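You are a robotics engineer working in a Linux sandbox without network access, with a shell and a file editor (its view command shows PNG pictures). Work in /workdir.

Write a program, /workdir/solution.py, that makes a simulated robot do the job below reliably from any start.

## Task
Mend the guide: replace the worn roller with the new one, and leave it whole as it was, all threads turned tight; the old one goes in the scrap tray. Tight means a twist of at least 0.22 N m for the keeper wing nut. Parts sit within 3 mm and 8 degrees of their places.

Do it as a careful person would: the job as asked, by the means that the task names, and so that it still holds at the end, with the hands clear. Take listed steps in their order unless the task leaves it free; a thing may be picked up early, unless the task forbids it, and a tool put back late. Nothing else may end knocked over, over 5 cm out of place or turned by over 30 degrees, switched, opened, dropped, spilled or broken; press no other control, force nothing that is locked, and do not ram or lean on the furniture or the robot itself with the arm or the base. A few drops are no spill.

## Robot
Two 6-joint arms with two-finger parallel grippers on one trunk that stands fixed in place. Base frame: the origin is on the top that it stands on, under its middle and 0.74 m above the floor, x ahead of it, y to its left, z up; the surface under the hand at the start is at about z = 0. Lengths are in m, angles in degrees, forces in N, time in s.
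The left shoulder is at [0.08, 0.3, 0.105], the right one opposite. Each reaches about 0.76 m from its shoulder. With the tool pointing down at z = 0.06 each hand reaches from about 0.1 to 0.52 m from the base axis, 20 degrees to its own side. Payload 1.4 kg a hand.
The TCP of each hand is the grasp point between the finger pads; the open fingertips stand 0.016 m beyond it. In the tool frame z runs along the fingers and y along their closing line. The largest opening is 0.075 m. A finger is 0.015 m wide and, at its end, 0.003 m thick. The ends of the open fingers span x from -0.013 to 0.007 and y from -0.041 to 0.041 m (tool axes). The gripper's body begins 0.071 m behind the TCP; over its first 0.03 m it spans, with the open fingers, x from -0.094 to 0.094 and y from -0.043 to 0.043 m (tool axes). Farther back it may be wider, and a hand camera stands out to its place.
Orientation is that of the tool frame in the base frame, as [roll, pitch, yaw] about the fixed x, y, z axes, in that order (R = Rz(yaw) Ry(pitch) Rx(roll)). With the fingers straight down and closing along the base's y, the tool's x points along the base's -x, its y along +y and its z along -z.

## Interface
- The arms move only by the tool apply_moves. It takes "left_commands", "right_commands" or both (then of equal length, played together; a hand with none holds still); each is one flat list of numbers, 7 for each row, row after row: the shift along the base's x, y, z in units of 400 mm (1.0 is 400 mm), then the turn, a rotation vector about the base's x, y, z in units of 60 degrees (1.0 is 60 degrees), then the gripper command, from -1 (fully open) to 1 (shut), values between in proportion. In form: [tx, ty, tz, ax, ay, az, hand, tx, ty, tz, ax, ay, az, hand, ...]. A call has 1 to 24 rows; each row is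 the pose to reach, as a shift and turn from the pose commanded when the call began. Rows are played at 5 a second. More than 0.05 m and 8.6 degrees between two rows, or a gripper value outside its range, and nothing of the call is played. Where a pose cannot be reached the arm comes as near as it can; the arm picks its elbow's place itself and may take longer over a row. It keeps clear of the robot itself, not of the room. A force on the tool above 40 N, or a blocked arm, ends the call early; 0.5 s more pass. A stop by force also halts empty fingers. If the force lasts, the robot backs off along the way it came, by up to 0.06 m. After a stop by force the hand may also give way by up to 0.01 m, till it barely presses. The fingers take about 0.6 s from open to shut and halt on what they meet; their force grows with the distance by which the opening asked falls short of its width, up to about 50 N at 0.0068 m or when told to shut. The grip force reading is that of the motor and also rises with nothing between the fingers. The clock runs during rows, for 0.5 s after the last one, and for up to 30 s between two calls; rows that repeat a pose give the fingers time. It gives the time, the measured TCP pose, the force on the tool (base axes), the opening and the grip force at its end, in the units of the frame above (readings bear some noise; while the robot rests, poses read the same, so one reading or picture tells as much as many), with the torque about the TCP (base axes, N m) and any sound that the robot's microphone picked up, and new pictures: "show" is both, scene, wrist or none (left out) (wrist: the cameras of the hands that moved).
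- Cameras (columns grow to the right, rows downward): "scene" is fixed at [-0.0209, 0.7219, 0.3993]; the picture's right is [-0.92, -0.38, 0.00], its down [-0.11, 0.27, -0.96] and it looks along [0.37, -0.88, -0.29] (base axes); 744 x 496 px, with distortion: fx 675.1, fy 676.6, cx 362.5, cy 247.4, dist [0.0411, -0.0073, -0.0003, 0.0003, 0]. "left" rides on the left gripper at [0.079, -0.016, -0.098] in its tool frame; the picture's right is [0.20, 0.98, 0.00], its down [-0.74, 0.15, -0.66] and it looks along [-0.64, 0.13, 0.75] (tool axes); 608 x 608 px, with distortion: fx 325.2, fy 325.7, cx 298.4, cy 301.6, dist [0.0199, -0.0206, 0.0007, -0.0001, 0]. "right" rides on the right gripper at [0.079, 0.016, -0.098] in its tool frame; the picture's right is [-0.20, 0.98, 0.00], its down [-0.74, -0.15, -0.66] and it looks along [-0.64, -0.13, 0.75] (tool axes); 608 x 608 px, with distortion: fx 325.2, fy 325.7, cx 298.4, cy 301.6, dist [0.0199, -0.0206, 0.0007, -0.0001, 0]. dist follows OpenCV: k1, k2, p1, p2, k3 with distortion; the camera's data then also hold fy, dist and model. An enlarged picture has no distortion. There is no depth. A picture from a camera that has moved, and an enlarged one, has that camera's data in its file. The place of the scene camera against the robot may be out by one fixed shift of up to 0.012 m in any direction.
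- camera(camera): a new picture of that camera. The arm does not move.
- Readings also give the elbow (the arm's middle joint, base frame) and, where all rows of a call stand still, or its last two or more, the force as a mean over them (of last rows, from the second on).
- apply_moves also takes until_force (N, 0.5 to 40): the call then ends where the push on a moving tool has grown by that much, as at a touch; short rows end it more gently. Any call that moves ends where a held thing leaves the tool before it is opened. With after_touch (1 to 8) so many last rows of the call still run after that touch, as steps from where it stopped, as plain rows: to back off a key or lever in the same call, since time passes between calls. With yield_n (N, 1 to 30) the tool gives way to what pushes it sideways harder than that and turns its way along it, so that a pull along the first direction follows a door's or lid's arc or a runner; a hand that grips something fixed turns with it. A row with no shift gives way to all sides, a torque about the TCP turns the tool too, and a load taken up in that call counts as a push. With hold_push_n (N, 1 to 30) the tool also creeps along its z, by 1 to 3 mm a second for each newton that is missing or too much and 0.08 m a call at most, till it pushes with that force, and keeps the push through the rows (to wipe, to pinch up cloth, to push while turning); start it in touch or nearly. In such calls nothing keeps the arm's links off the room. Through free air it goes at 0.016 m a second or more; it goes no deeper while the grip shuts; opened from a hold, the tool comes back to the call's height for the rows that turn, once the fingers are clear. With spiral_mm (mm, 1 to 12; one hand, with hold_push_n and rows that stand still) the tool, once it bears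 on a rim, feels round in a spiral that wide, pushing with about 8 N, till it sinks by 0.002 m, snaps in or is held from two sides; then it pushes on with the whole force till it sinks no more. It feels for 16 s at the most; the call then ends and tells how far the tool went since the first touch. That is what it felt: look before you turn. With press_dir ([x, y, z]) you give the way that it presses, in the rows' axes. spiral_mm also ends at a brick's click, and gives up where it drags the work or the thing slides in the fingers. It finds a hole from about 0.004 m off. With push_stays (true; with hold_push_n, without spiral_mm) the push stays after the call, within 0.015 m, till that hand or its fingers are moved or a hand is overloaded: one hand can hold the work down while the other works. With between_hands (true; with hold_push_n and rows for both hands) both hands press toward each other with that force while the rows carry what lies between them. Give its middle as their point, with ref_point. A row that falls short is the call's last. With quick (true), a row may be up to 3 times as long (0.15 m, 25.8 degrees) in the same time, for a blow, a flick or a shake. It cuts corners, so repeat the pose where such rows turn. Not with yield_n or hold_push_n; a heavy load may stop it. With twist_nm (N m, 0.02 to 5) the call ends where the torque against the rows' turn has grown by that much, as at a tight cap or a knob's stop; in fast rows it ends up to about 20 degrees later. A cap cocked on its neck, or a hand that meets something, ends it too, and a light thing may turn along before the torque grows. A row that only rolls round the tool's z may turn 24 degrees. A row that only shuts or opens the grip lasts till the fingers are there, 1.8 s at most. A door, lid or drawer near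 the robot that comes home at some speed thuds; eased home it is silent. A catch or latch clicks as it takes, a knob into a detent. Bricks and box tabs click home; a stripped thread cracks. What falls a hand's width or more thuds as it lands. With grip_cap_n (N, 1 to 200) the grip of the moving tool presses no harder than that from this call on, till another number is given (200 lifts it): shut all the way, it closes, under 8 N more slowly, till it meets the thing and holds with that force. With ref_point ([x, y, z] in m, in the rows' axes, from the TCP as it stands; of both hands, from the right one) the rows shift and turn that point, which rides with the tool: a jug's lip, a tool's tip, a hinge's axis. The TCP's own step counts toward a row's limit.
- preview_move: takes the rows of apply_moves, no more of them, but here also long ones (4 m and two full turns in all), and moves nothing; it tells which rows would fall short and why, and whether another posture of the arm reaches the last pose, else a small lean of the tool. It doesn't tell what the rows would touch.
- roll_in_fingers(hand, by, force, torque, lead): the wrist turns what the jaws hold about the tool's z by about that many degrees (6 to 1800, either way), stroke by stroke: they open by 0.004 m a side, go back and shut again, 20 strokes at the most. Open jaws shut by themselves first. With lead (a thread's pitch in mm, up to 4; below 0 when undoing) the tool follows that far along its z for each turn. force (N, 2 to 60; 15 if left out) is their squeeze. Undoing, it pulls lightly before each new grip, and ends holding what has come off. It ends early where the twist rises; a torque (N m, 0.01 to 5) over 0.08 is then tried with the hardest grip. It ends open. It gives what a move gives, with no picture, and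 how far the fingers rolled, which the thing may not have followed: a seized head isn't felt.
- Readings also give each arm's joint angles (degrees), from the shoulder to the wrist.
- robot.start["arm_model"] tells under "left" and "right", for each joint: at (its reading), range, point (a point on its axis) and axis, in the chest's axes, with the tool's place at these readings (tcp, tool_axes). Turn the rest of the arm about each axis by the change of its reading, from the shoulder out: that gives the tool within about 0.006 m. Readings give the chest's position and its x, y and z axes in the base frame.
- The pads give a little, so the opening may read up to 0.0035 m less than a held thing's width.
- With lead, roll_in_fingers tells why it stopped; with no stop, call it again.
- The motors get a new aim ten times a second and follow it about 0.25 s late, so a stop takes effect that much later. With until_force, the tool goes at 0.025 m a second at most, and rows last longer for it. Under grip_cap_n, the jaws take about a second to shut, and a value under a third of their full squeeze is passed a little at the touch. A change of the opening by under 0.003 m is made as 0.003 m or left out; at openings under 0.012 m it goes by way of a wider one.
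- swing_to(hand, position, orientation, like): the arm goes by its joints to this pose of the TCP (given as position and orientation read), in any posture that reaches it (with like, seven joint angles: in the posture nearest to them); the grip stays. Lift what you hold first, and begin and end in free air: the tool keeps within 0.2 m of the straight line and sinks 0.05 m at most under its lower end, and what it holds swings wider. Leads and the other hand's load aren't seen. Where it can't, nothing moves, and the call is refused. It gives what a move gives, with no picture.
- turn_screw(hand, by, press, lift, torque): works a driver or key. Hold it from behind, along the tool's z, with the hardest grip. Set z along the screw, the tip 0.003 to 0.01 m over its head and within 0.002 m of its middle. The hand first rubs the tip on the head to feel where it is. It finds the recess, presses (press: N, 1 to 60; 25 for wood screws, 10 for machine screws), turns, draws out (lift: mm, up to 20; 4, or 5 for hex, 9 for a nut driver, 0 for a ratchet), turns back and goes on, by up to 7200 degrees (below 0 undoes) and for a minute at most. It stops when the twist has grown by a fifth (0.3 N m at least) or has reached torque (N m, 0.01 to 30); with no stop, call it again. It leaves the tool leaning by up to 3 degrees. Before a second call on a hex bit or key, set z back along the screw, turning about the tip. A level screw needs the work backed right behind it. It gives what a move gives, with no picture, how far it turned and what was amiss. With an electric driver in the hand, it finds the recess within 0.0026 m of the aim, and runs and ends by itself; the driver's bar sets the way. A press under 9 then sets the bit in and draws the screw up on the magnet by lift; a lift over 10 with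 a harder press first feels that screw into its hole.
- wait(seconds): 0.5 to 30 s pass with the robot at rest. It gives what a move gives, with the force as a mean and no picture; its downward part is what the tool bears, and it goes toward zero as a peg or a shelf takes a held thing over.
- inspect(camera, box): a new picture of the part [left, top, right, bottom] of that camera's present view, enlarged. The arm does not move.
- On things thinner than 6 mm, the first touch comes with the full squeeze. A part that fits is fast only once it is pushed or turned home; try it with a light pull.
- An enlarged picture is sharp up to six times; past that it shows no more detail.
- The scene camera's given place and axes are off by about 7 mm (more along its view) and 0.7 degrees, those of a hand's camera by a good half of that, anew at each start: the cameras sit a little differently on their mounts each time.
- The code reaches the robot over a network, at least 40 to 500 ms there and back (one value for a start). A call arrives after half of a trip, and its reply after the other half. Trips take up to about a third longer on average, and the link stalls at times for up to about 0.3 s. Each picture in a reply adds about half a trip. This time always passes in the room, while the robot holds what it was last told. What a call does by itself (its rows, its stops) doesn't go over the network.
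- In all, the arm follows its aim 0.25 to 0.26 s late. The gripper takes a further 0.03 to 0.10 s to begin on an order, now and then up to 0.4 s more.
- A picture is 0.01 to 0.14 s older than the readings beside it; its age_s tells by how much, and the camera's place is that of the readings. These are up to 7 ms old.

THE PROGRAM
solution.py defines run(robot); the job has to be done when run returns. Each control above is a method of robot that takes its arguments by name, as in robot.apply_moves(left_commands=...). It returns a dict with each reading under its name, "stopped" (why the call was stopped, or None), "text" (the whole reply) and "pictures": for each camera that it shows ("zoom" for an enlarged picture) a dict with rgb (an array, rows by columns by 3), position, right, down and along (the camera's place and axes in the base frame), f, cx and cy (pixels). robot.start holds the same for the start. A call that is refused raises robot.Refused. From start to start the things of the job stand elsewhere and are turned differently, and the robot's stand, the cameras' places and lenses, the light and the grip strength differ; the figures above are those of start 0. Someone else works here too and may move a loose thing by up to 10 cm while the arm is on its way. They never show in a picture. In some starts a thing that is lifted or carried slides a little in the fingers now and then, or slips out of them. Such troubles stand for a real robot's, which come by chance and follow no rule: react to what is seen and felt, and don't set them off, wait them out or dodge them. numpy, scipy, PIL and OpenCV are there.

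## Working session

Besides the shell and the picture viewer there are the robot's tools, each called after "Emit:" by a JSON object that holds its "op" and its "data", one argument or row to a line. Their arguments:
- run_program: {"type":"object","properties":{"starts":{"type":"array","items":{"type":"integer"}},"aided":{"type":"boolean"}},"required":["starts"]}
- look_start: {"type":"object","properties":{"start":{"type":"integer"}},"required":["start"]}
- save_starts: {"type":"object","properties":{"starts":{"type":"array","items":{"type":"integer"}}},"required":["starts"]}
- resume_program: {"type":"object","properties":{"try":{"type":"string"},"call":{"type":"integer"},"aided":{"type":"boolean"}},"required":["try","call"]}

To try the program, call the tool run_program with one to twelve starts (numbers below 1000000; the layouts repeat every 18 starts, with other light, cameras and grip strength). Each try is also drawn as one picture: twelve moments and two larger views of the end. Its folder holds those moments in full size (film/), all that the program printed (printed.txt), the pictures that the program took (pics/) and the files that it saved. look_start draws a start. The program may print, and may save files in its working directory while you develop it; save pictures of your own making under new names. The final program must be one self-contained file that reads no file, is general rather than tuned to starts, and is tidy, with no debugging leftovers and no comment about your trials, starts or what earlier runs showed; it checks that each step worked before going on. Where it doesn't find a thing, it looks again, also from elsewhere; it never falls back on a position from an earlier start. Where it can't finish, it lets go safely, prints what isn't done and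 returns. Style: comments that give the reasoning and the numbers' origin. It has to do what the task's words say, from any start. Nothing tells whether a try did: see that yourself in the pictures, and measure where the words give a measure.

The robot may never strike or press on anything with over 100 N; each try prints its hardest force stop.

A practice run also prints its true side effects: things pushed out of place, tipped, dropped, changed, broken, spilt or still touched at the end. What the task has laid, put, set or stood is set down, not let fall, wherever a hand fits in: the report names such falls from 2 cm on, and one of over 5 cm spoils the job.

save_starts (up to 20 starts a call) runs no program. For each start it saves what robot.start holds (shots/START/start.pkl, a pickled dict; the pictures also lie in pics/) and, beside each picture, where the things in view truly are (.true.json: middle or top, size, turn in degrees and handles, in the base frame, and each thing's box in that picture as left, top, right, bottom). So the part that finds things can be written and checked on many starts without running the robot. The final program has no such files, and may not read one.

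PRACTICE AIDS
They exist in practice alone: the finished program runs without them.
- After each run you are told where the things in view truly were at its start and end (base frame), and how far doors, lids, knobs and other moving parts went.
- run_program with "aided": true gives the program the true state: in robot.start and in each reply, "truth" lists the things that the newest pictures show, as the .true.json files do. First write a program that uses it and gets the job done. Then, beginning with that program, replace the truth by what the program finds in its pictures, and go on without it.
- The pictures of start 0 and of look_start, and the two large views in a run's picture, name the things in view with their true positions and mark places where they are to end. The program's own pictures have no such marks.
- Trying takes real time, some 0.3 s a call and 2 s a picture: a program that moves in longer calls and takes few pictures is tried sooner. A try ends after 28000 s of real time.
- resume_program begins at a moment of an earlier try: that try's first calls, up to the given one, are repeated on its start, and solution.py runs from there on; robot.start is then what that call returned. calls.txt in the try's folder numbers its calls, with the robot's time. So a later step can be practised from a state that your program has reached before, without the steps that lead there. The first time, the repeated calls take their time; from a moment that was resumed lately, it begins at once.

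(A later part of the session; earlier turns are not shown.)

```bash
cd /workdir && cat src/10_geometry.py src/20_shapes.py
```

```text
import itertools
from copy import copy
from functools import partial

import cv2
import numpy as np
from scipy.spatial import ConvexHull
from scipy.spatial.transform import Rotation

MM = 0.001
DEG = np.pi / 180
UP = np.array([0.0, 0.0, 1.0])


# ---------------------------------------------------------------- geometry
# Poses are 4 x 4 matrices. A twist is a shift followed by a rotation vector.

def pose(position=(0, 0, 0), rotation=None):
    T = np.eye(4)
    T[:3, 3] = position
    if rotation is not None:
        T[:3, :3] = rotation
    return T


def inverse(T):
    return pose(-T[:3, :3].T @ T[:3, 3], T[:3, :3].T)


def carry(T, points):
    return np.asarray(points) @ T[:3, :3].T + T[:3, 3]


def rot(vector):
    return Rotation.from_rotvec(vector).as_matrix()


def rotvec(R):
    return Rotation.from_matrix(R).as_rotvec()


def yawed(angle):
    return rot(UP * angle)


def unit(v):
    return v / np.linalg.norm(v, axis=-1, keepdims=True)


def wrap(angle, period=2 * np.pi):
    return (angle + period / 2) % period - period / 2


def at(x=0, y=0, z=0, yaw=0):
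    """A level pose, from millimetres."""
    return pose(np.array([x, y, z]) * MM, yawed(yaw))


def shifted(T, shift):
    return pose(T[:3, 3] + shift, T[:3, :3])


def raised(T, height):
    return shifted(T, UP * height)


def turned(T, vector, centre):
    R = rot(vector)
    return pose(centre - R @ centre, R) @ T


def twist(start, end):
    return np.r_[end[:3, 3] - start[:3, 3], rotvec(end[:3, :3] @ start[:3, :3].T)]


def twisted(T, step):
    return pose(T[:3, 3] + step[:3], rot(step[3:]) @ T[:3, :3])


def heading(T):
    return np.arctan2(T[1, 0], T[0, 0])


def tilt(T):
    return np.arccos(np.clip(T[2, 2], -1, 1))


def spread(a, b, step):
    count = max(1, round(abs(b - a) / step))
    return a + (b - a) * (np.arange(count) + 0.5) / count


# ------------------------------------------------------------------ shapes

class Solid:
    """A convex piece of a part, which shows edges and hides what lies behind it.

    edges holds samples of [point, tangent, normal of one face, normal of the other];
    side is the (radius, bottom, top, step) of a round wall about the z axis.
    """

    def __init__(self, corners, edges=(), side=None):
        self.corners = np.asarray(corners)
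        self.planes = np.unique(ConvexHull(corners).equations.round(7), axis=0)
        self.edges = np.concatenate([np.zeros((0, 4, 3)), *edges])
        self.side = side

    def outline(self, eye):
        """Points and tangents of the edges that face the eye."""
        sight = unit(eye - self.edges[:, 0])
        facing = np.einsum("ij,ikj->ik", sight, self.edges[:, 2:]).max(1) > 0.03
        points, tangents = [self.edges[facing, 0]], [self.edges[facing, 1]]
        distance = np.hypot(eye[0], eye[1])
        if self.side and distance > 1.05 * self.side[0]:
            radius, *span = self.side
            heights = spread(*span)[:, None] * UP
            for sign in (-1, 1):
                angle = np.arctan2(eye[1], eye[0]) + sign * np.arccos(radius / distance)
                points.append(heights + [radius * np.cos(angle), radius * np.sin(angle), 0])
                tangents.append(np.tile(UP, (len(heights), 1)))
        return np.concatenate(points), np.concatenate(tangents)

    def clearance(self, points):
        """A lower bound of the points' distance from the solid."""
        return (points @ self.planes[:, :3].T + self.planes[:, 3]).max(-1)

    def hides(self, points, eye, margin):
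        """Whether the line of sight to each point cuts the solid, grown by margin."""
        a = points @ self.planes[:, :3].T + self.planes[:, 3] - margin
        b = eye @ self.planes[:, :3].T + self.planes[:, 3] - margin
        cut = a / np.where(a == b, 1, a - b)
        enter = np.where(a > 0, np.where(b < 0, cut, 2), 0).max(1)
        leave = np.where(b > 0, np.where(a < 0, cut, -1), 1).min(1)
        return enter < leave


def circle(radius, z, faces, step, centre=(0, 0)):
    """Edge samples round the z axis; faces are two normals as (outward, upward)."""
    angle = spread(0, 2 * np.pi, step / radius)
    out = np.c_[np.cos(angle), np.sin(angle), 0 * angle]
    return np.stack([out * radius + [*centre, z], np.cross(UP, out),
                     *[out * r + UP * u for r, u in faces]], 1)


def mouths(radius, height, step, centre=(0, 0)):
    """The two rims of a through hole."""
    return [circle(radius, z, [(0, way)] * 2, step, centre) for z, way in ((0, -1), (height, 1))]


def cylinder(radius, height, chamfer, bore=0, step=1.5):
    """From millimetres; bore is the radius of the hole's mouth."""
    r, h, c, bore, step = np.array([radius, height, chamfer, bore, step]) * MM
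    profile = [(r - c, 0), (r, c), (r, h - c), (r - c, h)]
    faces = [(0, -1), (0.707, -0.707), (1, 0), (0.707, 0.707), (0, 1)]
    edges = [circle(*profile[i], faces[i:i + 2], step) for i in range(4)]
    if bore:
        edges += mouths(bore, h, step)
    corners = [(r * np.cos(a), r * np.sin(a), z) for a in spread(0, 2 * np.pi, 0.4) for z in (0, h)]
    return Solid(corners, edges, (r, c, h - c, step))


def prism(outline, bottom, top, step=3, rounded=False, more_edges=()):
    """From millimetres; the outline runs anticlockwise. Rounded corners show no edge."""
    outline, bottom, top, step = np.array(outline) * MM, bottom * MM, top * MM, step * MM
    outline = np.c_[outline, np.zeros(len(outline))]
    sides = np.roll(outline, -1, 0) - outline
    along = unit(sides)
    out = np.cross(along, UP)
    edges = []
    for i, corner in enumerate(outline):
        for z, face in ((bottom, -UP), (top, UP)):
            edges += [[corner + along[i] * s + UP * z, along[i], out[i], face]
                      for s in spread(0, np.linalg.norm(sides[i]), step)]
        if not rounded:
            edges += [[corner + UP * z, UP, out[i - 1], out[i]] for z in spread(bottom, top, step)]
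    return Solid(np.r_[outline + UP * bottom, outline + UP * top], [np.array(edges), *more_edges])


def block(x0, x1, y0, y1, bottom, top, step=4):
    return prism([(x0, y0), (x1, y0), (x1, y1), (x0, y1)], bottom, top, step)


def rounded_outline(half_x, half_y, radius):
    return [(sx * (half_x - radius) + radius * np.cos(a), sy * (half_y - radius) + radius * np.sin(a))
            for k, (sx, sy) in enumerate([(1, 1), (-1, 1), (-1, -1), (1, -1)])
            for a in np.linspace(k, k + 1, 5) * np.pi / 2]


def placed(T, body):
    """A body is a list of (solid, pose)."""
    return [(solid, T @ place) for solid, place in body]


# The world frame is the guide's own: its origin lies on the bench midway between the two
# posts, x points to the bracket's upright wall, y along the posts. All sizes are those of
# the guide's parts; a part's origin is the middle of its underside.
BOARD = 10 * MM
BOARD_END = 430 * MM
BASE = 22 * MM
POST_Y = 44 * MM
STUD_TOP = 113 * MM
WING = [(7.5, 2), (15, 5), (20, 13), (20, 19), (17, 22), (13, 21), (7.5, 12)]

BRACKET = [(block(-42, 52, -90, 90, 10, 22), at()), (block(44, 52, -90, 90, 22, 50), at())]
for _y in (-44, 44):
    BRACKET += [(cylinder(6, 62, 0.3, step=2), at(0, _y, 22)),
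                (cylinder(4, 30, 1.2, step=1), at(0, _y, 83))]

WASHER = [(cylinder(13.9, 8, 0.65, 7), at())]
ROLLER = [(cylinder(23.1, 44, 0.65, 7, step=2.5), at())]
COLLAR = [(cylinder(11, 8, 0.65, 5), at())]
PLATE = [(prism(rounded_outline(62, 14, 8), 0, 8, 2.5, True,
                mouths(5 * MM, 8 * MM, 1.5 * MM, (POST_Y, 0))
                + mouths(5 * MM, 8 * MM, 1.5 * MM, (-POST_Y, 0))), at())]
NUT = [(cylinder(9, 12, 0.65, 4.95), at())] + [
    (prism(WING, -2.25, 2.25, 1.5), pose(rotation=yawed(a) @ rot([np.pi / 2, 0, 0]))) for a in (0, np.pi)]
# What points down when a nut has fallen over: it lies on its hub and one wing, or on its hub's rim and both.
NUT_SIDES = [(0.34, 0.94, 0), (-0.34, 0.94, 0), (0, 0.83, 0.56)]
# A round part may lie on its wall, or lean by some 20 degrees on the board's edge or another part.
ROUND_SIDES = [(0, 1, 0), (0, 0.34, -0.94)]
# The plate may lean with one end on the guide.
PLATE_SIDES = [(0.42, 0, -0.91), (0.74, 0, -0.67)]
# The tray is of one colour, so only its outer edges show; its floor and walls are bare solids.
TRAY = [(Solid(block(-80, 80, -50, 50, 0, 4).corners, [prism(rounded_outline(84, 54, 8), 0, 27, 4, True).edges]), at())]
TRAY += [(Solid(wall.corners), at(yaw=a))
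         for wall in (block(-80, 80, 51, 54, 0, 27), block(81, 84, -50, 50, 0, 27)) for a in (0, np.pi)]
# The guide stands in corner blocks on a board, and that on the bench.
GROUND = [(block(-175, 145, -430, 430, 0, 10, 100), at()), (block(-330, 145, -600, 600, -10, 0, 100), at())]

# One finger in the tool's axes, in millimetres, with y counted outward from its pad.
FINGER_TIP = [(-3.6, 0, 16), (7, 0, 15.5), (7.3, 2.9, 15), (-3.6, 2.9, 16)]
FINGER_KNEE = [(-30, 0, -11.5), (8, 0, -11.5), (6.8, 7.7, -11.5), (-30, 7.7, -11.5)]
FINGER_ROOT = [(-70, 1, -58), (10, 1, -58), (8, 25, -58), (-70, 25, -58)]
PAD_EDGES = [((7, 0, 15.5), (-3.6, 0, 16)), ((-3.6, 0, 16), (-17, 0, 2.4)),
             ((-17, 0, 2.4), (-47, 2.2, -29.5))]
BACK_EDGES = [((7.3, 2.9, 15), (6.8, 7.7, -11.5)), ((6.8, 7.7, -11.5), (7.5, 20, -43))]


def finger(side):
    """The finger on the tool's +y or -y side, as two convex pieces."""
    scale = np.array([1, side, 1]) * MM
    edges = []
    for lines, face in ((PAD_EDGES, [0, -side, 0]), (BACK_EDGES, [1, 0, 0])):
        for a, b in np.array(lines) * scale:
            edges += [[a + (b - a) * s, unit(b - a), face, face] for s in np.linspace(0.1, 0.9, 14)]
    return [Solid(np.array(FINGER_TIP + FINGER_KNEE) * scale, [np.array(edges)]),
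            Solid(np.array(FINGER_KNEE + FINGER_ROOT) * scale)]


FINGERS = {side: finger(side) for side in (-1, 1)}
PALM = Solid(np.array(list(itertools.product((-94, 14), (-60, 60), (-110, -58)))) * MM)


def fingers(gap):
    return [(solid, pose((0, side * gap / 2, 0))) for side in FINGERS for solid in FINGERS[side]]


def gripper(gap):
    """Points all over the fingers, their rail, the gripper's body and the camera, in the tool's axes."""
    rings = np.array([FINGER_TIP, FINGER_KNEE, FINGER_ROOT])
    rings = np.concatenate([np.linspace(a, b, 6) for a, b in zip(rings, rings[1:])])
    one = np.linspace(rings, np.roll(rings, 1, 1), 4, endpoint=False).reshape(-1, 3) * MM + [0, gap / 2, 0]
    rest = [point for xs, half, zs in (((-94, -77), 43, [-51]), (range(-94, 12, 21), 43, [-71, -101]),
                                       (range(31, 95, 21), 35, [-92, -125]))
            for point in itertools.product(xs, np.linspace(-half, half, 6), zs)]
    return np.r_[one, one * [1, -1, 1], np.array(rest) * MM]


# The wrist rolls about an axis 44 mm beside the tool's, and its motors stand out by up to 75 mm.
WRIST = np.array([(75 * np.cos(a) - 44, 75 * np.sin(a), z)
                  for a in spread(0, 2 * np.pi, 0.3) for z in range(-140, -261, -20)]) * MM


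def hull(gap):
    return np.r_[gripper(gap), WRIST]
```

```bash
cd /workdir && cat src/30_vision.py
```

```text
# ------------------------------------------------------------------ vision
# Things are found by laying the edges of their known shapes on the edges of a picture.

BINS = 12
FOUND = 0.53  # A thing is there when a picture confirms a good half of its edges.
RANDOM = np.random.default_rng(0)


class View:
    """A picture without distortion. Points are in the camera's frame."""

    def __init__(self, picture):
        self.rgb = picture["rgb"]
        self.size = np.array(self.rgb.shape[1::-1])
        self.focal = np.array([picture["f"], picture.get("fy", picture["f"])])
        self.centre = np.array([picture["cx"], picture["cy"]])
        if "dist" in picture:
            K = np.r_[np.c_[np.diag(self.focal), self.centre], [UP]]
            maps = cv2.initUndistortRectifyMap(K, np.array(picture["dist"], float), None, K,
                                               self.rgb.shape[1::-1], cv2.CV_32FC1)
            self.rgb = cv2.remap(self.rgb, *maps, cv2.INTER_CUBIC, borderMode=cv2.BORDER_REPLICATE)
        # On a log scale an edge is as strong in the shade as in the light.
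        self.log = np.log(cv2.GaussianBlur(self.rgb.astype(np.float32), (0, 0), 0.7) + 20)
        self.distances = None

    def pixels(self, points):
        return points[..., :2] / np.maximum(points[..., 2:], 0.005) * self.focal + self.centre

    def inside(self, points):
        pixels = self.pixels(points)
        return (points[..., 2] > 0.02) & ((pixels > 4) & (pixels < self.size - 5)).all(-1)

    def sample(self, image, pixels):
        x, y = np.moveaxis(pixels.astype(np.float32), -1, 0)
        return cv2.remap(image, x, y, cv2.INTER_LINEAR, borderMode=cv2.BORDER_REPLICATE)

    def colour(self, points):
        return np.median(self.sample(self.log, self.pixels(points)[None])[0], 0)

    def edge_distances(self):
        """For each of BINS directions, every pixel's distance from an edge that runs that way."""
        if self.distances is None:
            image = cv2.GaussianBlur(self.log, (0, 0), 0.8)
            gx, gy = (cv2.Sobel(image, cv2.CV_32F, *order) / 8 for order in ((1, 0), (0, 1)))
            xx, yy, xy = (gx * gx).sum(2), (gy * gy).sum(2), (gx * gy).sum(2)
            angle = np.arctan2(2 * xy, xx - yy) / 2
            strength = 4000 * np.sqrt((xx + yy) / 2 + np.hypot((xx - yy) / 2, xy))
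            edges = cv2.Canny((strength * np.cos(angle)).astype(np.int16),
                              (strength * np.sin(angle)).astype(np.int16), 80, 160, L2gradient=True)
            self.distances = np.stack([
                cv2.distanceTransform(
                    ((edges == 0) | (abs(wrap(angle - k * np.pi / BINS, np.pi)) > 17 * DEG))
                    .astype(np.uint8), cv2.DIST_L2, 3) for k in range(BINS)]).clip(0, 1000)
        return self.distances

    def agreement(self, points, tangents, motions, blur):
        """How well the edge samples lie on like edges after each of many motions, 0 to 1."""
        turns = motions[:, :3, :3].transpose(0, 2, 1).astype(np.float32)
        points = points.astype(np.float32) @ turns + motions[:, None, :3, 3].astype(np.float32)
        tangents = tangents.astype(np.float32) @ turns
        run = tangents[..., :2] * points[..., 2:] - points[..., :2] * tangents[..., 2:]
        way = np.rint(np.arctan2(run[..., 0], -run[..., 1]) * BINS / np.pi).astype(int) % BINS
        pixels = np.rint(self.pixels(points)).astype(int)
        inside = ((pixels >= 0) & (pixels < self.size)).all(-1)
        distance = self.edge_distances()[way, pixels[..., 1] * inside, pixels[..., 0] * inside]
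        return np.where(inside, 1 / (1 + (distance / blur) ** 2), 0.25).mean(1)

    def match(self, points, tangents, blur):
        """For each edge sample its normal, the way along it to the nearest edge, and a weight."""
        pixels = self.pixels(points)
        along = unit(self.pixels(points + 1e-4 * tangents) - pixels)
        normal = np.c_[along[:, 1], -along[:, 0]]
        reach = np.ceil(2.5 * blur) + 1
        steps = np.arange(-reach, reach + 0.1, 0.5)
        lines = pixels[:, None] + steps[:, None] * normal[:, None]
        profile = sum(self.sample(self.log, lines + s * along[:, None]) for s in (-1.5, 0, 1.5)) / 3
        slope = np.linalg.norm(profile[:, 2:] - profile[:, :-2], axis=2)
        before, here, after, steps = slope[:, :-2], slope[:, 1:-1], slope[:, 2:], steps[2:-2]
        weight = ((here >= before) & (here > after)) * here ** 2 / (here ** 2 + 0.04 ** 2) \
            * np.exp(-0.5 * (steps / blur) ** 2)
        best = np.arange(len(points)), weight.argmax(1)
        bend = np.minimum(before[best] - 2 * here[best] + after[best], -1e-9)
        offset = steps[best[1]] + np.clip(0.25 * (before[best] - after[best]) / bend, -0.5, 0.5)
        return normal, offset, weight[best]


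def unhidden(points, others, margin):
    seen = np.ones(len(points), bool)
    for solid, place in others:
        back = inverse(place)
        seen &= ~solid.hides(carry(back, points), back[:3, 3], margin)
    return seen


def visible_edges(body, others):
    """Edge samples of a body that the camera sees past its own pieces and the others."""
    points, tangents, owner = [], [], []
    for i, (solid, place) in enumerate(body):
        p, t = solid.outline(inverse(place)[:3, 3])
        points.append(carry(place, p))
        tangents.append(t @ place[:3, :3].T)
        owner.append(np.full(len(p), i))
    points, tangents, owner = map(np.concatenate, (points, tangents, owner))
    seen = unhidden(points, others, -0.2 * MM)
    for i, piece in enumerate(body):
        seen &= unhidden(points, [piece], -0.2 * MM) | (owner == i)
    return points[seen], tangents[seen]


class Fit:
    """The pose of a body in the camera's frame, from one or more views taken at one place.

    guess is what is believed beforehand, and doubt its standard deviation as a twist along
    and about the axes of the pose pivot. score is the share of the visible edges that the views
    confirm, and weakest that share among the edges that run the least confirmed way. merit is the
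    score, but less where it may be chance: where over 40 % of the edges are hidden, or where
    only those that run one way fit, as they do on any straight lines.
    """

    def __init__(self, views, body, guess, pivot, doubt, others=()):
        self.body, self.guess, self.pivot, self.others = body, guess, pivot, others
        self.doubt = np.asarray(doubt, float)
        self.state = np.zeros(6)
        self.score, self.weakest, self.count, self.information = 0.0, 0.0, 0, np.zeros((6, 6))
        self.seek(views[0])
        for used in range(1, len(views) + 1):
            for blur in (3, 2, 1.4, 1):
                self.refine(views[:used], blur)
        self.pose = self.motions(self.state[None])[0] @ guess
        self.seen = self.count / max(1, len(visible_edges(placed(self.pose, body), ())[0]))
        self.merit = min(self.score, self.weakest + 0.17) * min(1, self.seen / 0.6)

    def motions(self, states):
        steps = states * self.doubt
        local = np.tile(np.eye(4), (len(steps), 1, 1))
        local[:, :3, :3], local[:, :3, 3] = rot(steps[:, 3:]), steps[:, :3]
        return self.pivot @ local @ inverse(self.pivot)

    def edges(self):
        """The motion from the guess so far, and the edge samples that are visible after it."""
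        motion = self.motions(self.state[None])[0]
        return motion, *visible_edges(placed(motion @ self.guess, self.body), self.others)

    def seek(self, view, count=1000):
        """Narrow a cloud of random poses down to the best few, as the edges get sharper."""
        states = RANDOM.normal(size=(3 * count, 6))
        for turn in range(9):
            if turn % 3 == 0:
                motion, points, tangents = self.edges()
                some = RANDOM.permutation(np.flatnonzero(view.inside(points)))[:200]
                if len(some) < 10:
                    return
                back = inverse(motion)
                points, tangents = carry(back, points[some]), tangents[some] @ back[:3, :3].T
            scale = 0.72 ** turn
            merit = view.agreement(points, tangents, self.motions(states), max(1.5, 7 * scale))
            best = states[np.argsort(0.002 * (states ** 2).sum(1) - merit)[:40]]
            states = np.r_[best, RANDOM.choice(best, count) + RANDOM.normal(size=(count, 6)) * 0.45 * scale]
            self.state = best[0]

    def refine(self, views, blur):
        """Gauss-Newton steps on the distances to the nearest edges."""
        first, all_points, all_tangents = self.edges()
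        axes = self.pivot[:3, :3]
        for _ in range(3):
            motion = self.motions(self.state[None])[0]
            since = motion @ inverse(first)
            centre = carry(motion, self.pivot[:3, 3])
            information, pull = np.zeros((6, 6)), np.zeros(6)
            confirmed, visible = np.zeros((2, 2)), np.eye(2) / 2
            for view in views:
                inside = view.inside(carry(since, all_points))
                self.count = inside.sum()
                if self.count < 10:
                    continue
                points = carry(since, all_points[inside])
                normal, offset, weight = view.match(points, all_tangents[inside] @ since[:3, :3].T, blur)
                across = normal * view.focal
                rate = np.c_[across, -(across * points[:, :2]).sum(1) / points[:, 2]] / points[:, 2:]
                J = np.c_[rate @ axes, np.cross(points - centre, rate) @ axes]
                # Neighbouring samples err alike, so each counts as uncertain by twice the blur.
                information += J.T @ (J * weight[:, None]) / (2 * blur) ** 2
                pull += J.T @ (weight * offset) / (2 * blur) ** 2
                confirmed += normal.T @ (normal * weight[:, None])
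                visible += normal.T @ normal
            self.score, self.information = confirmed.trace() / visible.trace(), information
            self.weakest = np.linalg.eigvals(np.linalg.solve(visible, confirmed)).real.min()
            self.state = self.state + np.linalg.solve(
                information * np.outer(self.doubt, self.doubt) + np.eye(6), pull * self.doubt - self.state)


def likeness(colours, known):
    """From 1 for the known colour to 0 for a very different one. Shade changes the brightness most."""
    change = colours - known
    brightness = change.mean(-1, keepdims=True)
    return np.exp(-((change - 0.7 * brightness) ** 2).sum(-1) / 0.5 ** 2)


def scan(view, camera, body, places, count, blur=3, colour=None):
    """Of many places in the world, the count best for a body that lie apart from each other.

    Places that stand alike and near each other show the same edges, so these are worked
    out once for each group. If the body's colour is known, that has to show between them.
    """
    places = inverse(camera) @ np.array(places)
    places = places[view.inside(places[:, :3, 3])]
    eyes = unit(np.einsum("nji,nj->ni", places[:, :3, :3], -places[:, :3, 3]))
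    groups = np.unique(np.rint(eyes * 4), axis=0, return_inverse=True)[1].ravel()
    alike = np.ones(view.log.shape[:2]) if colour is None else likeness(view.log, colour)
    merit = np.zeros(len(places))
    for group in set(groups):
        members = places[groups == group]
        middle = members[len(members) // 2]
        points, tangents = visible_edges(placed(middle, body), ())
        some = RANDOM.permutation(len(points))[:120]
        points, tangents = carry(inverse(middle), points[some]), tangents[some] @ middle[:3, :3]
        inner = (0.7 * points[:24] + 0.3 * points.mean(0)) @ members[:, :3, :3].transpose(0, 2, 1)
        x, y = np.clip(view.pixels(inner + members[:, None, :3, 3]), 0, view.size - 1).astype(int).T
        merit[groups == group] = view.agreement(points, tangents, members, blur) * (0.2 + alike[y, x].mean(0))
    best = []
    while len(best) < count and merit.any():
        best.append(camera @ places[merit.argmax()])
        merit[np.linalg.norm(places[:, :3, 3] - places[merit.argmax(), :3, 3], axis=1) < 15 * MM] = 0
    return best
```

```bash
cd /workdir && cat src/40_arm.py src/50_hand.py
```

```text
# -------------------------------------------------------------------- arms

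class Arm:
    """The arm's kinematics in the base frame, as its motors read them; angles in radians."""

    JOINTS = [0, 1, 3, 4, 5, 6]  # The readings list seven joints, of which the third is fixed.

    def __init__(self, start, name):
        model = {key: np.array(value) for key, value in start["arm_model"][name].items()}
        chest = pose(start["chest position"], np.array(start["chest axes"]).T)
        self.zero = model["at"][self.JOINTS] * DEG
        self.low, self.high = model["range"][self.JOINTS].T * DEG
        self.points = carry(chest, model["point"][self.JOINTS])
        self.axes = unit(model["axis"][self.JOINTS]) @ chest[:3, :3].T
        self.home = chest @ pose(model["tcp"], rot(rotvec(model["tool_axes"].T)))

    def forward(self, q):
        """The tool's pose, and its twist for a turn of each joint."""
        T, axes, points = np.eye(4), [], []
        for R, axis, point in zip(rot(self.axes * (q - self.zero)[:, None]), self.axes, self.points):
            axes.append(T[:3, :3] @ axis)
            points.append(carry(T, point))
            T = T @ pose(point - R @ point, R)
        T = T @ self.home
        return T, np.c_[np.cross(axes, T[:3, 3] - points), axes].T

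    def solve(self, T, q, low=-np.inf, high=np.inf):
        """Joint angles near q for a pose. At a joint's limit the position comes first."""
        weight = np.array([1, 1, 1, 0.02, 0.02, 0.02])
        q = np.clip(q, low, high)
        for _ in range(40):
            here, J = self.forward(q)
            miss, J = weight * twist(here, T), weight[:, None] * J
            step = np.linalg.solve(J.T @ J + 1e-6 * np.eye(6), J.T @ miss)
            J = J * ~(((q <= low) & (step < 0)) | ((q >= high) & (step > 0)))
            step = np.linalg.solve(J.T @ J + 1e-6 * np.eye(6), J.T @ miss)
            q = np.clip(q + step / max(1, abs(step).max() / 0.25), low, high)
            if abs(step).max() < 2e-4:
                break
        return q


def lever(arm):
    """Maps a body's twist about one point to its twist about a point that lies arm farther on."""
    M = np.eye(6)
    M[:3, 3:] = np.cross(np.eye(3), arm).T
    return M


def spin(T):
    """Maps a twist in the axes of a pose to one in the world's axes."""
    return np.kron(np.eye(2), T[:3, :3])


class Calibration:
    """Where the hand camera truly is in the world, for given readings of the joints.

    A Kalman filter learns, from each sight of a known thing, the place of the robot's base,
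    the camera's mount, a fixed offset for each joint, and the joints' play, which is
    forgotten as the arm moves on.
    """

    PLAY = 0.15 * DEG

    def __init__(self, arm, mount):
        self.arm, self.base, self.mount = arm, np.eye(4), mount
        self.offsets, self.play, self.seen_at = np.zeros(6), np.zeros(6), arm.zero
        self.covariance = np.diag(np.r_[12 * MM, 12 * MM, 2 * MM, 0.25 * DEG, 0.25 * DEG, 2 * DEG,
                                        [1.5 * MM] * 3, [0.6 * DEG] * 3, [1.5 * DEG] * 6, [self.PLAY] * 6] ** 2)

    def camera(self, q):
        return self.base @ self.arm.forward(q + self.offsets + self.play)[0] @ self.mount

    def joints(self, camera, q, margin):
        """The readings at which the camera has this pose, or comes nearest to it."""
        shift = self.offsets + self.play
        return self.arm.solve(inverse(self.base) @ camera @ inverse(self.mount), q + shift,
                              self.arm.low + shift + margin, self.arm.high + shift - margin) - shift

    def move_to(self, q):
        """Forget the play of each joint as far as it has turned since the last sight."""
        kept = np.exp(-abs(q - self.seen_at).max() / (6 * DEG))
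        fade = np.r_[np.ones(18), np.full(6, kept)]
        self.covariance = self.covariance * np.outer(fade, fade) + np.diag((1 - fade ** 2) * self.PLAY ** 2)
        self.play, self.seen_at = self.play * kept, q
        # The guide, which carries the world frame, can shift a little in its corner blocks.
        self.covariance[[0, 1], [0, 1]] += (0.15 * MM) ** 2

    def rates(self, q, point):
        """The camera's twist about a point of the world, for each of the unknowns."""
        tool, J = self.arm.forward(q + self.offsets + self.play)
        tool = self.base @ tool
        about_tool = lever(point - tool[:3, 3])
        joints = about_tool @ spin(self.base) @ J
        return np.c_[lever(point - self.base[:3, 3]), about_tool @ spin(tool), joints, joints]

    def learn(self, q, point, correction, information):
        """Take in that the camera lies off its believed pose by a twist about a point."""
        H = self.rates(q, point)
        floor = np.diag(np.r_[[0.15 * MM] * 3, [0.1 * DEG] * 3] ** 2)
        gain = self.covariance @ H.T @ np.linalg.solve(
            np.eye(6) + information @ (H @ self.covariance @ H.T + floor), information)
        step = gain @ correction
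        self.covariance = self.covariance - gain @ H @ self.covariance
        self.base = twisted(self.base, step[:6])
        self.mount = twisted(np.eye(4), step[6:12]) @ self.mount
        self.offsets, self.play = self.offsets + step[12:18], self.play + step[18:]


# ------------------------------------------------------------------- hands

OPEN = 75 * MM
TIP = np.array([1.7, 0, 15.75]) * MM  # The middle between the fingers' ends, in the tool's axes.
STIFFNESS = np.array([80, 80, 80, 10, 10, 10])  # N m a radian, as usual for motors of this size.
ROOM = 4.5 * DEG  # Kept free at the joints' limits, for shaking.


class Trouble(Exception):
    """Something that keeps a step from being done."""


def camera_pose(picture):
    axes = np.c_[picture["right"], picture["down"], picture["along"]]
    return pose(picture["position"], rot(rotvec(axes)))


def pointing(tip, yaw, lean):
    """The tool with its fingers' ends at tip, leaning toward yaw, and its pads upright."""
    return pose(tip, yawed(yaw) @ rot([0, np.pi - lean, 0])) @ pose(-TIP)


def facing(tool, near):
    """The yaw of a tool's pose, as pointing takes it, within half a turn of near."""
    return near + wrap(np.arctan2(-tool[0, 1], tool[1, 1]) - near)


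def line(start, end, step=25 * MM, turn=7 * DEG):
    way = twist(start, end)
    count = 1 + int(max(np.linalg.norm(way[:3]) / step, np.linalg.norm(way[3:]) / turn))
    return [twisted(start, way * (k + 1) / count) for k in range(count)]


def twists(poses):
    """From the first pose to each later one; a turn goes on past half a turn as it began."""
    ways = [np.zeros(6)]
    for T in poses[1:]:
        way = twist(poses[0], T)
        if np.linalg.norm(way[3:] - ways[-1][3:]) > np.pi:
            way[3:] -= 2 * np.pi * unit(way[3:])
        ways.append(way)
    return ways[1:]


def friction(q):
    """How far each joint trails its aim; the shoulder's grows with the load as the arm stretches.

    The signs are such that the joints' swings nearly cancel at the tool.
    """
    return np.array([0.38, 0.9 + 1.1 * q[1], -1.0, 0.95, 0.72, 0.68]) * DEG


class Hand:
    """One arm with its gripper and camera. Poses are true ones, in the world frame."""

    def __init__(self, robot, name):
        self.robot, self.name = robot, name
        self.arm = Arm(robot.start, name)
        self.outward = np.sign(self.arm.points[0][1])
        self.grip, self.sag = -1.0, np.zeros(6)
        self.load, self.awake = None, False
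        self.read(robot.start)
        self.resume()
        self.mount = inverse(self.aim) @ camera_pose(robot.start["pictures"][name])
        self.lens = View(robot.start["pictures"][name])
        self.in_camera = inverse(self.mount)
        self.calibration = Calibration(self.arm, self.mount)

    def read(self, reply):
        """The tool's pose is read more finely than the joints, so they are worked out from it."""
        position, angles, joints, self.gap, self.moment = (reply[f"{self.name}_{key}"] for key in (
            "position", "orientation", "joint angles", "finger_gap", "moment"))
        reading = pose(position, Rotation.from_euler("xyz", angles, degrees=True).as_matrix())
        self.q = self.arm.solve(reading, np.array(joints)[Arm.JOINTS] * DEG)

    def resume(self):
        """Count further rows from where the arm stands, as the robot does after a stop."""
        self.goal, self.aim = self.q, self.arm.forward(self.q)[0]

    # ---- where it is and where it gets to

    def camera(self):
        return self.calibration.camera(self.q)

    def tool(self, q=None):
        return self.calibration.camera(self.q if q is None else q) @ self.in_camera

    def miss(self, T):
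        """How far the fingers' ends are from where they would be at this pose of the tool."""
        return carry(self.tool(), TIP) - carry(T, TIP)

    def foot(self):
        """The arm's own base, about which it swivels."""
        return carry(self.calibration.base, self.arm.points[0])[:2]

    def bearing(self, point):
        way = point[:2] - self.foot()
        return np.arctan2(way[1], way[0])

    def distance(self, point):
        return np.linalg.norm(point[:2] - self.foot())

    def rest(self):
        """A pose straight ahead of the shoulder, above everything and out of the other hand's way."""
        return self.calibration.base @ pointing(self.arm.points[0] * [1, 1, 0] + [0.28, 0, 0.165], 0, 20 * DEG)

    def joints(self, poses, start=None):
        """Joint angles along a path."""
        path = [self.goal if start is None else start]
        for T in poses:
            path.append(self.calibration.joints(T @ inverse(self.in_camera), path[-1], ROOM))
        return path[1:]

    def reaches(self, T):
        """Whether the arm gets to a pose with its elbow still well bent, and the gripper has room.

        It keeps 8 cm from the axes of its own foot and of the trunk, and 9 cm from the other arm
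        at rest. Walls and other things may stand beside the board, so beyond its ends it goes no
        more than 10 cm outward from its shoulder.
        """
        points, foot = carry(T, gripper(OPEN)), self.arm.points[0][:2]
        plan = carry(inverse(self.calibration.base), points)[:, :2]
        aside = plan[:, 1] * self.outward
        if min(np.hypot(*plan.T).min(), np.hypot(*(plan - foot).T).min()) < 0.08 \
                or aside.min() < 0.09 - abs(foot[1]) \
                or ((aside > abs(foot[1]) + 0.1) & (abs(points[:, 1]) > BOARD_END)).any():
            return False
        q = self.joints([T], self.arm.zero)[0]
        return abs(twist(self.tool(q), T)).max() < 0.002 and q[2] > 35 * DEG

    def follow(self):
        """The load goes where the tool goes."""
        if self.load:
            self.load.pose = self.tool() @ self.load.in_hand

    def extent(self):
        """Points all over the gripper and its load, in the tool's axes."""
        return np.r_[hull(self.gap), carry(self.load.in_hand, self.load.points)] if self.load else hull(self.gap)

    # ---- moving

    def pushing(self, q, force):
        """How far beyond q the soft joints have to aim to push upward with this force."""
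        return self.arm.forward(q)[1][2] * force / STIFFNESS

    def play(self, path=(), gap=None, **options):
        """Send joint angles as rows, the fingers going to gap first; tells whether all were played."""
        rows = [self.aim]
        if gap is not None:
            self.grip = 1 - 2 * min(gap / OPEN, 1)
            rows.append(self.aim)
        weight = self.load.weight if self.load else 0
        for q in path:
            rows += line(rows[-1], self.arm.forward(q + self.sag + self.pushing(q, weight))[0], 0.14, 25 * DEG)
            self.goal = q
        for first in range(0, len(rows) - 1, 24):
            part = rows[first:first + 25]
            numbers = [[*way / np.repeat([0.4, 60 * DEG], 3), self.grip] for way in twists(part)]
            order = {f"{self.name}_commands": np.ravel(numbers).tolist(), **options}
            if any(len(line(a, b, 49 * MM, 8.5 * DEG)) > 1 for a, b in zip(part, part[1:])):
                order["quick"] = True
            try:
                reply = self.robot.apply_moves(**order)
            except self.robot.Refused as refusal:
                raise Trouble(f"a move was refused ({refusal})") from refusal
            self.read(reply)
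            self.aim = part[-1]
            stopped = reply["stopped"] or "out of reach" in reply["text"]
            if stopped:
                self.resume()
            if self.load and (self.gap < self.load.spanned - 5 * MM or "left the tool" in str(stopped)):
                self.follow()
                part, self.load = self.load, None
                raise part.astray("slipped out of the fingers")
            if stopped:
                return False
        return True

    def shake(self, poses, first=2.0, last=2.0, before=(), gap=None):
        """Follow poses while each joint swings about its aim, so that friction cannot hold it off.

        The swing goes from first to last times the friction; the poses before are taken without it.
        """
        path = self.joints([*before, *poses])
        sizes = np.linspace(first, last, len(poses)) * (-1) ** np.arange(len(poses), 0, -1)
        sizes = np.r_[np.zeros(len(before)), sizes, 0]
        return self.play([q + size * friction(q) for q, size in zip(path + path[-1:], sizes)], gap)

    def slide(self, T, step=4 * MM, gap=None):
        """Go straight to a pose near by, gently enough to be in touch with things."""
        way = line(self.tool(self.goal), T, step)
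        self.shake(way + [T] * 4, 2.3, 1.5, gap=gap)

    def settle(self, T, within=2.5 * MM, before=(), gap=None):
        """Come to a pose in free air, by a swing that dies away. A small miss is mostly chance,
        so only a fifth of it is put down to sag; of a large one, most is."""
        sag = self.sag
        for _ in range(4):
            if not self.shake([T] * 12, 3.3, 1, before=before, gap=gap):
                raise Trouble("the arm did not get to where it was sent")
            before, gap = (), None
            miss = np.linalg.norm(self.miss(self.tool(self.goal)))
            self.sag = np.clip(self.sag + (self.goal - self.q) * (0.2 if miss < 6 * MM else 0.6), -2 * DEG, 2 * DEG)
            if miss < within:
                return
        if miss > 12 * MM:
            self.sag = sag
            self.play([self.q])
            raise Trouble("something holds the arm off")

    # ---- seeing

    def shape(self):
        """The gripper, as a body in the camera's frame."""
        return placed(self.in_camera, fingers(self.gap) + [(PALM, np.eye(4))])

    def view(self, points=None):
        """A new picture, enlarged to a square round these points of the world if given."""
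        if points is None:
            picture = self.robot.camera(camera=self.name)["pictures"][self.name]
        else:
            pixels = self.lens.pixels(carry(inverse(self.camera()), points))
            size = np.clip(np.ptp(pixels, axis=0).max(), 100, self.lens.size.min())
            corner = np.clip((pixels.min(0) + pixels.max(0) - size) / 2, 0, self.lens.size - size)
            box = np.r_[corner, corner + size].astype(int).tolist()
            picture = self.robot.inspect(camera=self.name, box=box)["pictures"]["zoom"]
        self.q = self.arm.solve(camera_pose(picture) @ inverse(self.mount), self.q)
        self.calibration.move_to(self.q)
        self.follow()
        return View(picture)

    def fit(self, views, body, place, doubt, others=(), pivot=None):
        """Fit a body near a place in the world; doubt is a twist in the world's axes."""
        back = inverse(self.camera())
        if pivot is None:
            pivot = carry(place, np.mean([carry(T, solid.corners.mean(0)) for solid, T in body], 0))
        fit = Fit(views, body, back @ place, back @ pose(pivot), doubt, self.shape() + placed(back, others))
        fit.place = self.camera() @ fit.pose
        return fit

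    def find_fingers(self, view):
        """The camera sits up to a centimetre off its given place; the open fingers show by how much."""
        guess = inverse(self.mount)
        fit = Fit([view], fingers(self.gap), guess, guess, [4 * MM] * 3 + [0.5 * DEG] * 3)
        if fit.score > 0.7:
            self.in_camera, self.calibration.mount = fit.pose, inverse(fit.pose)
        return fit.score > 0.7

    def locate(self, views, guide, others=()):
        """Correct the camera's pose by the sight of the guide."""
        pivot = at(z=90)
        H = self.calibration.rates(self.q, pivot[:3, 3])
        doubt = np.sqrt(np.diag(H @ self.calibration.covariance @ H.T)) + np.repeat([1.2 * MM, 0.4 * DEG], 3)
        fit = self.fit(views, guide, np.eye(4), doubt, others, pivot[:3, 3])
        found = fit.score > 0.45  # Less than for a single part, as each of the guide's has some play.
        if found:
            self.calibration.learn(self.q, pivot[:3, 3], twist(pivot, inverse(fit.place) @ pivot), fit.information)
        return found
```

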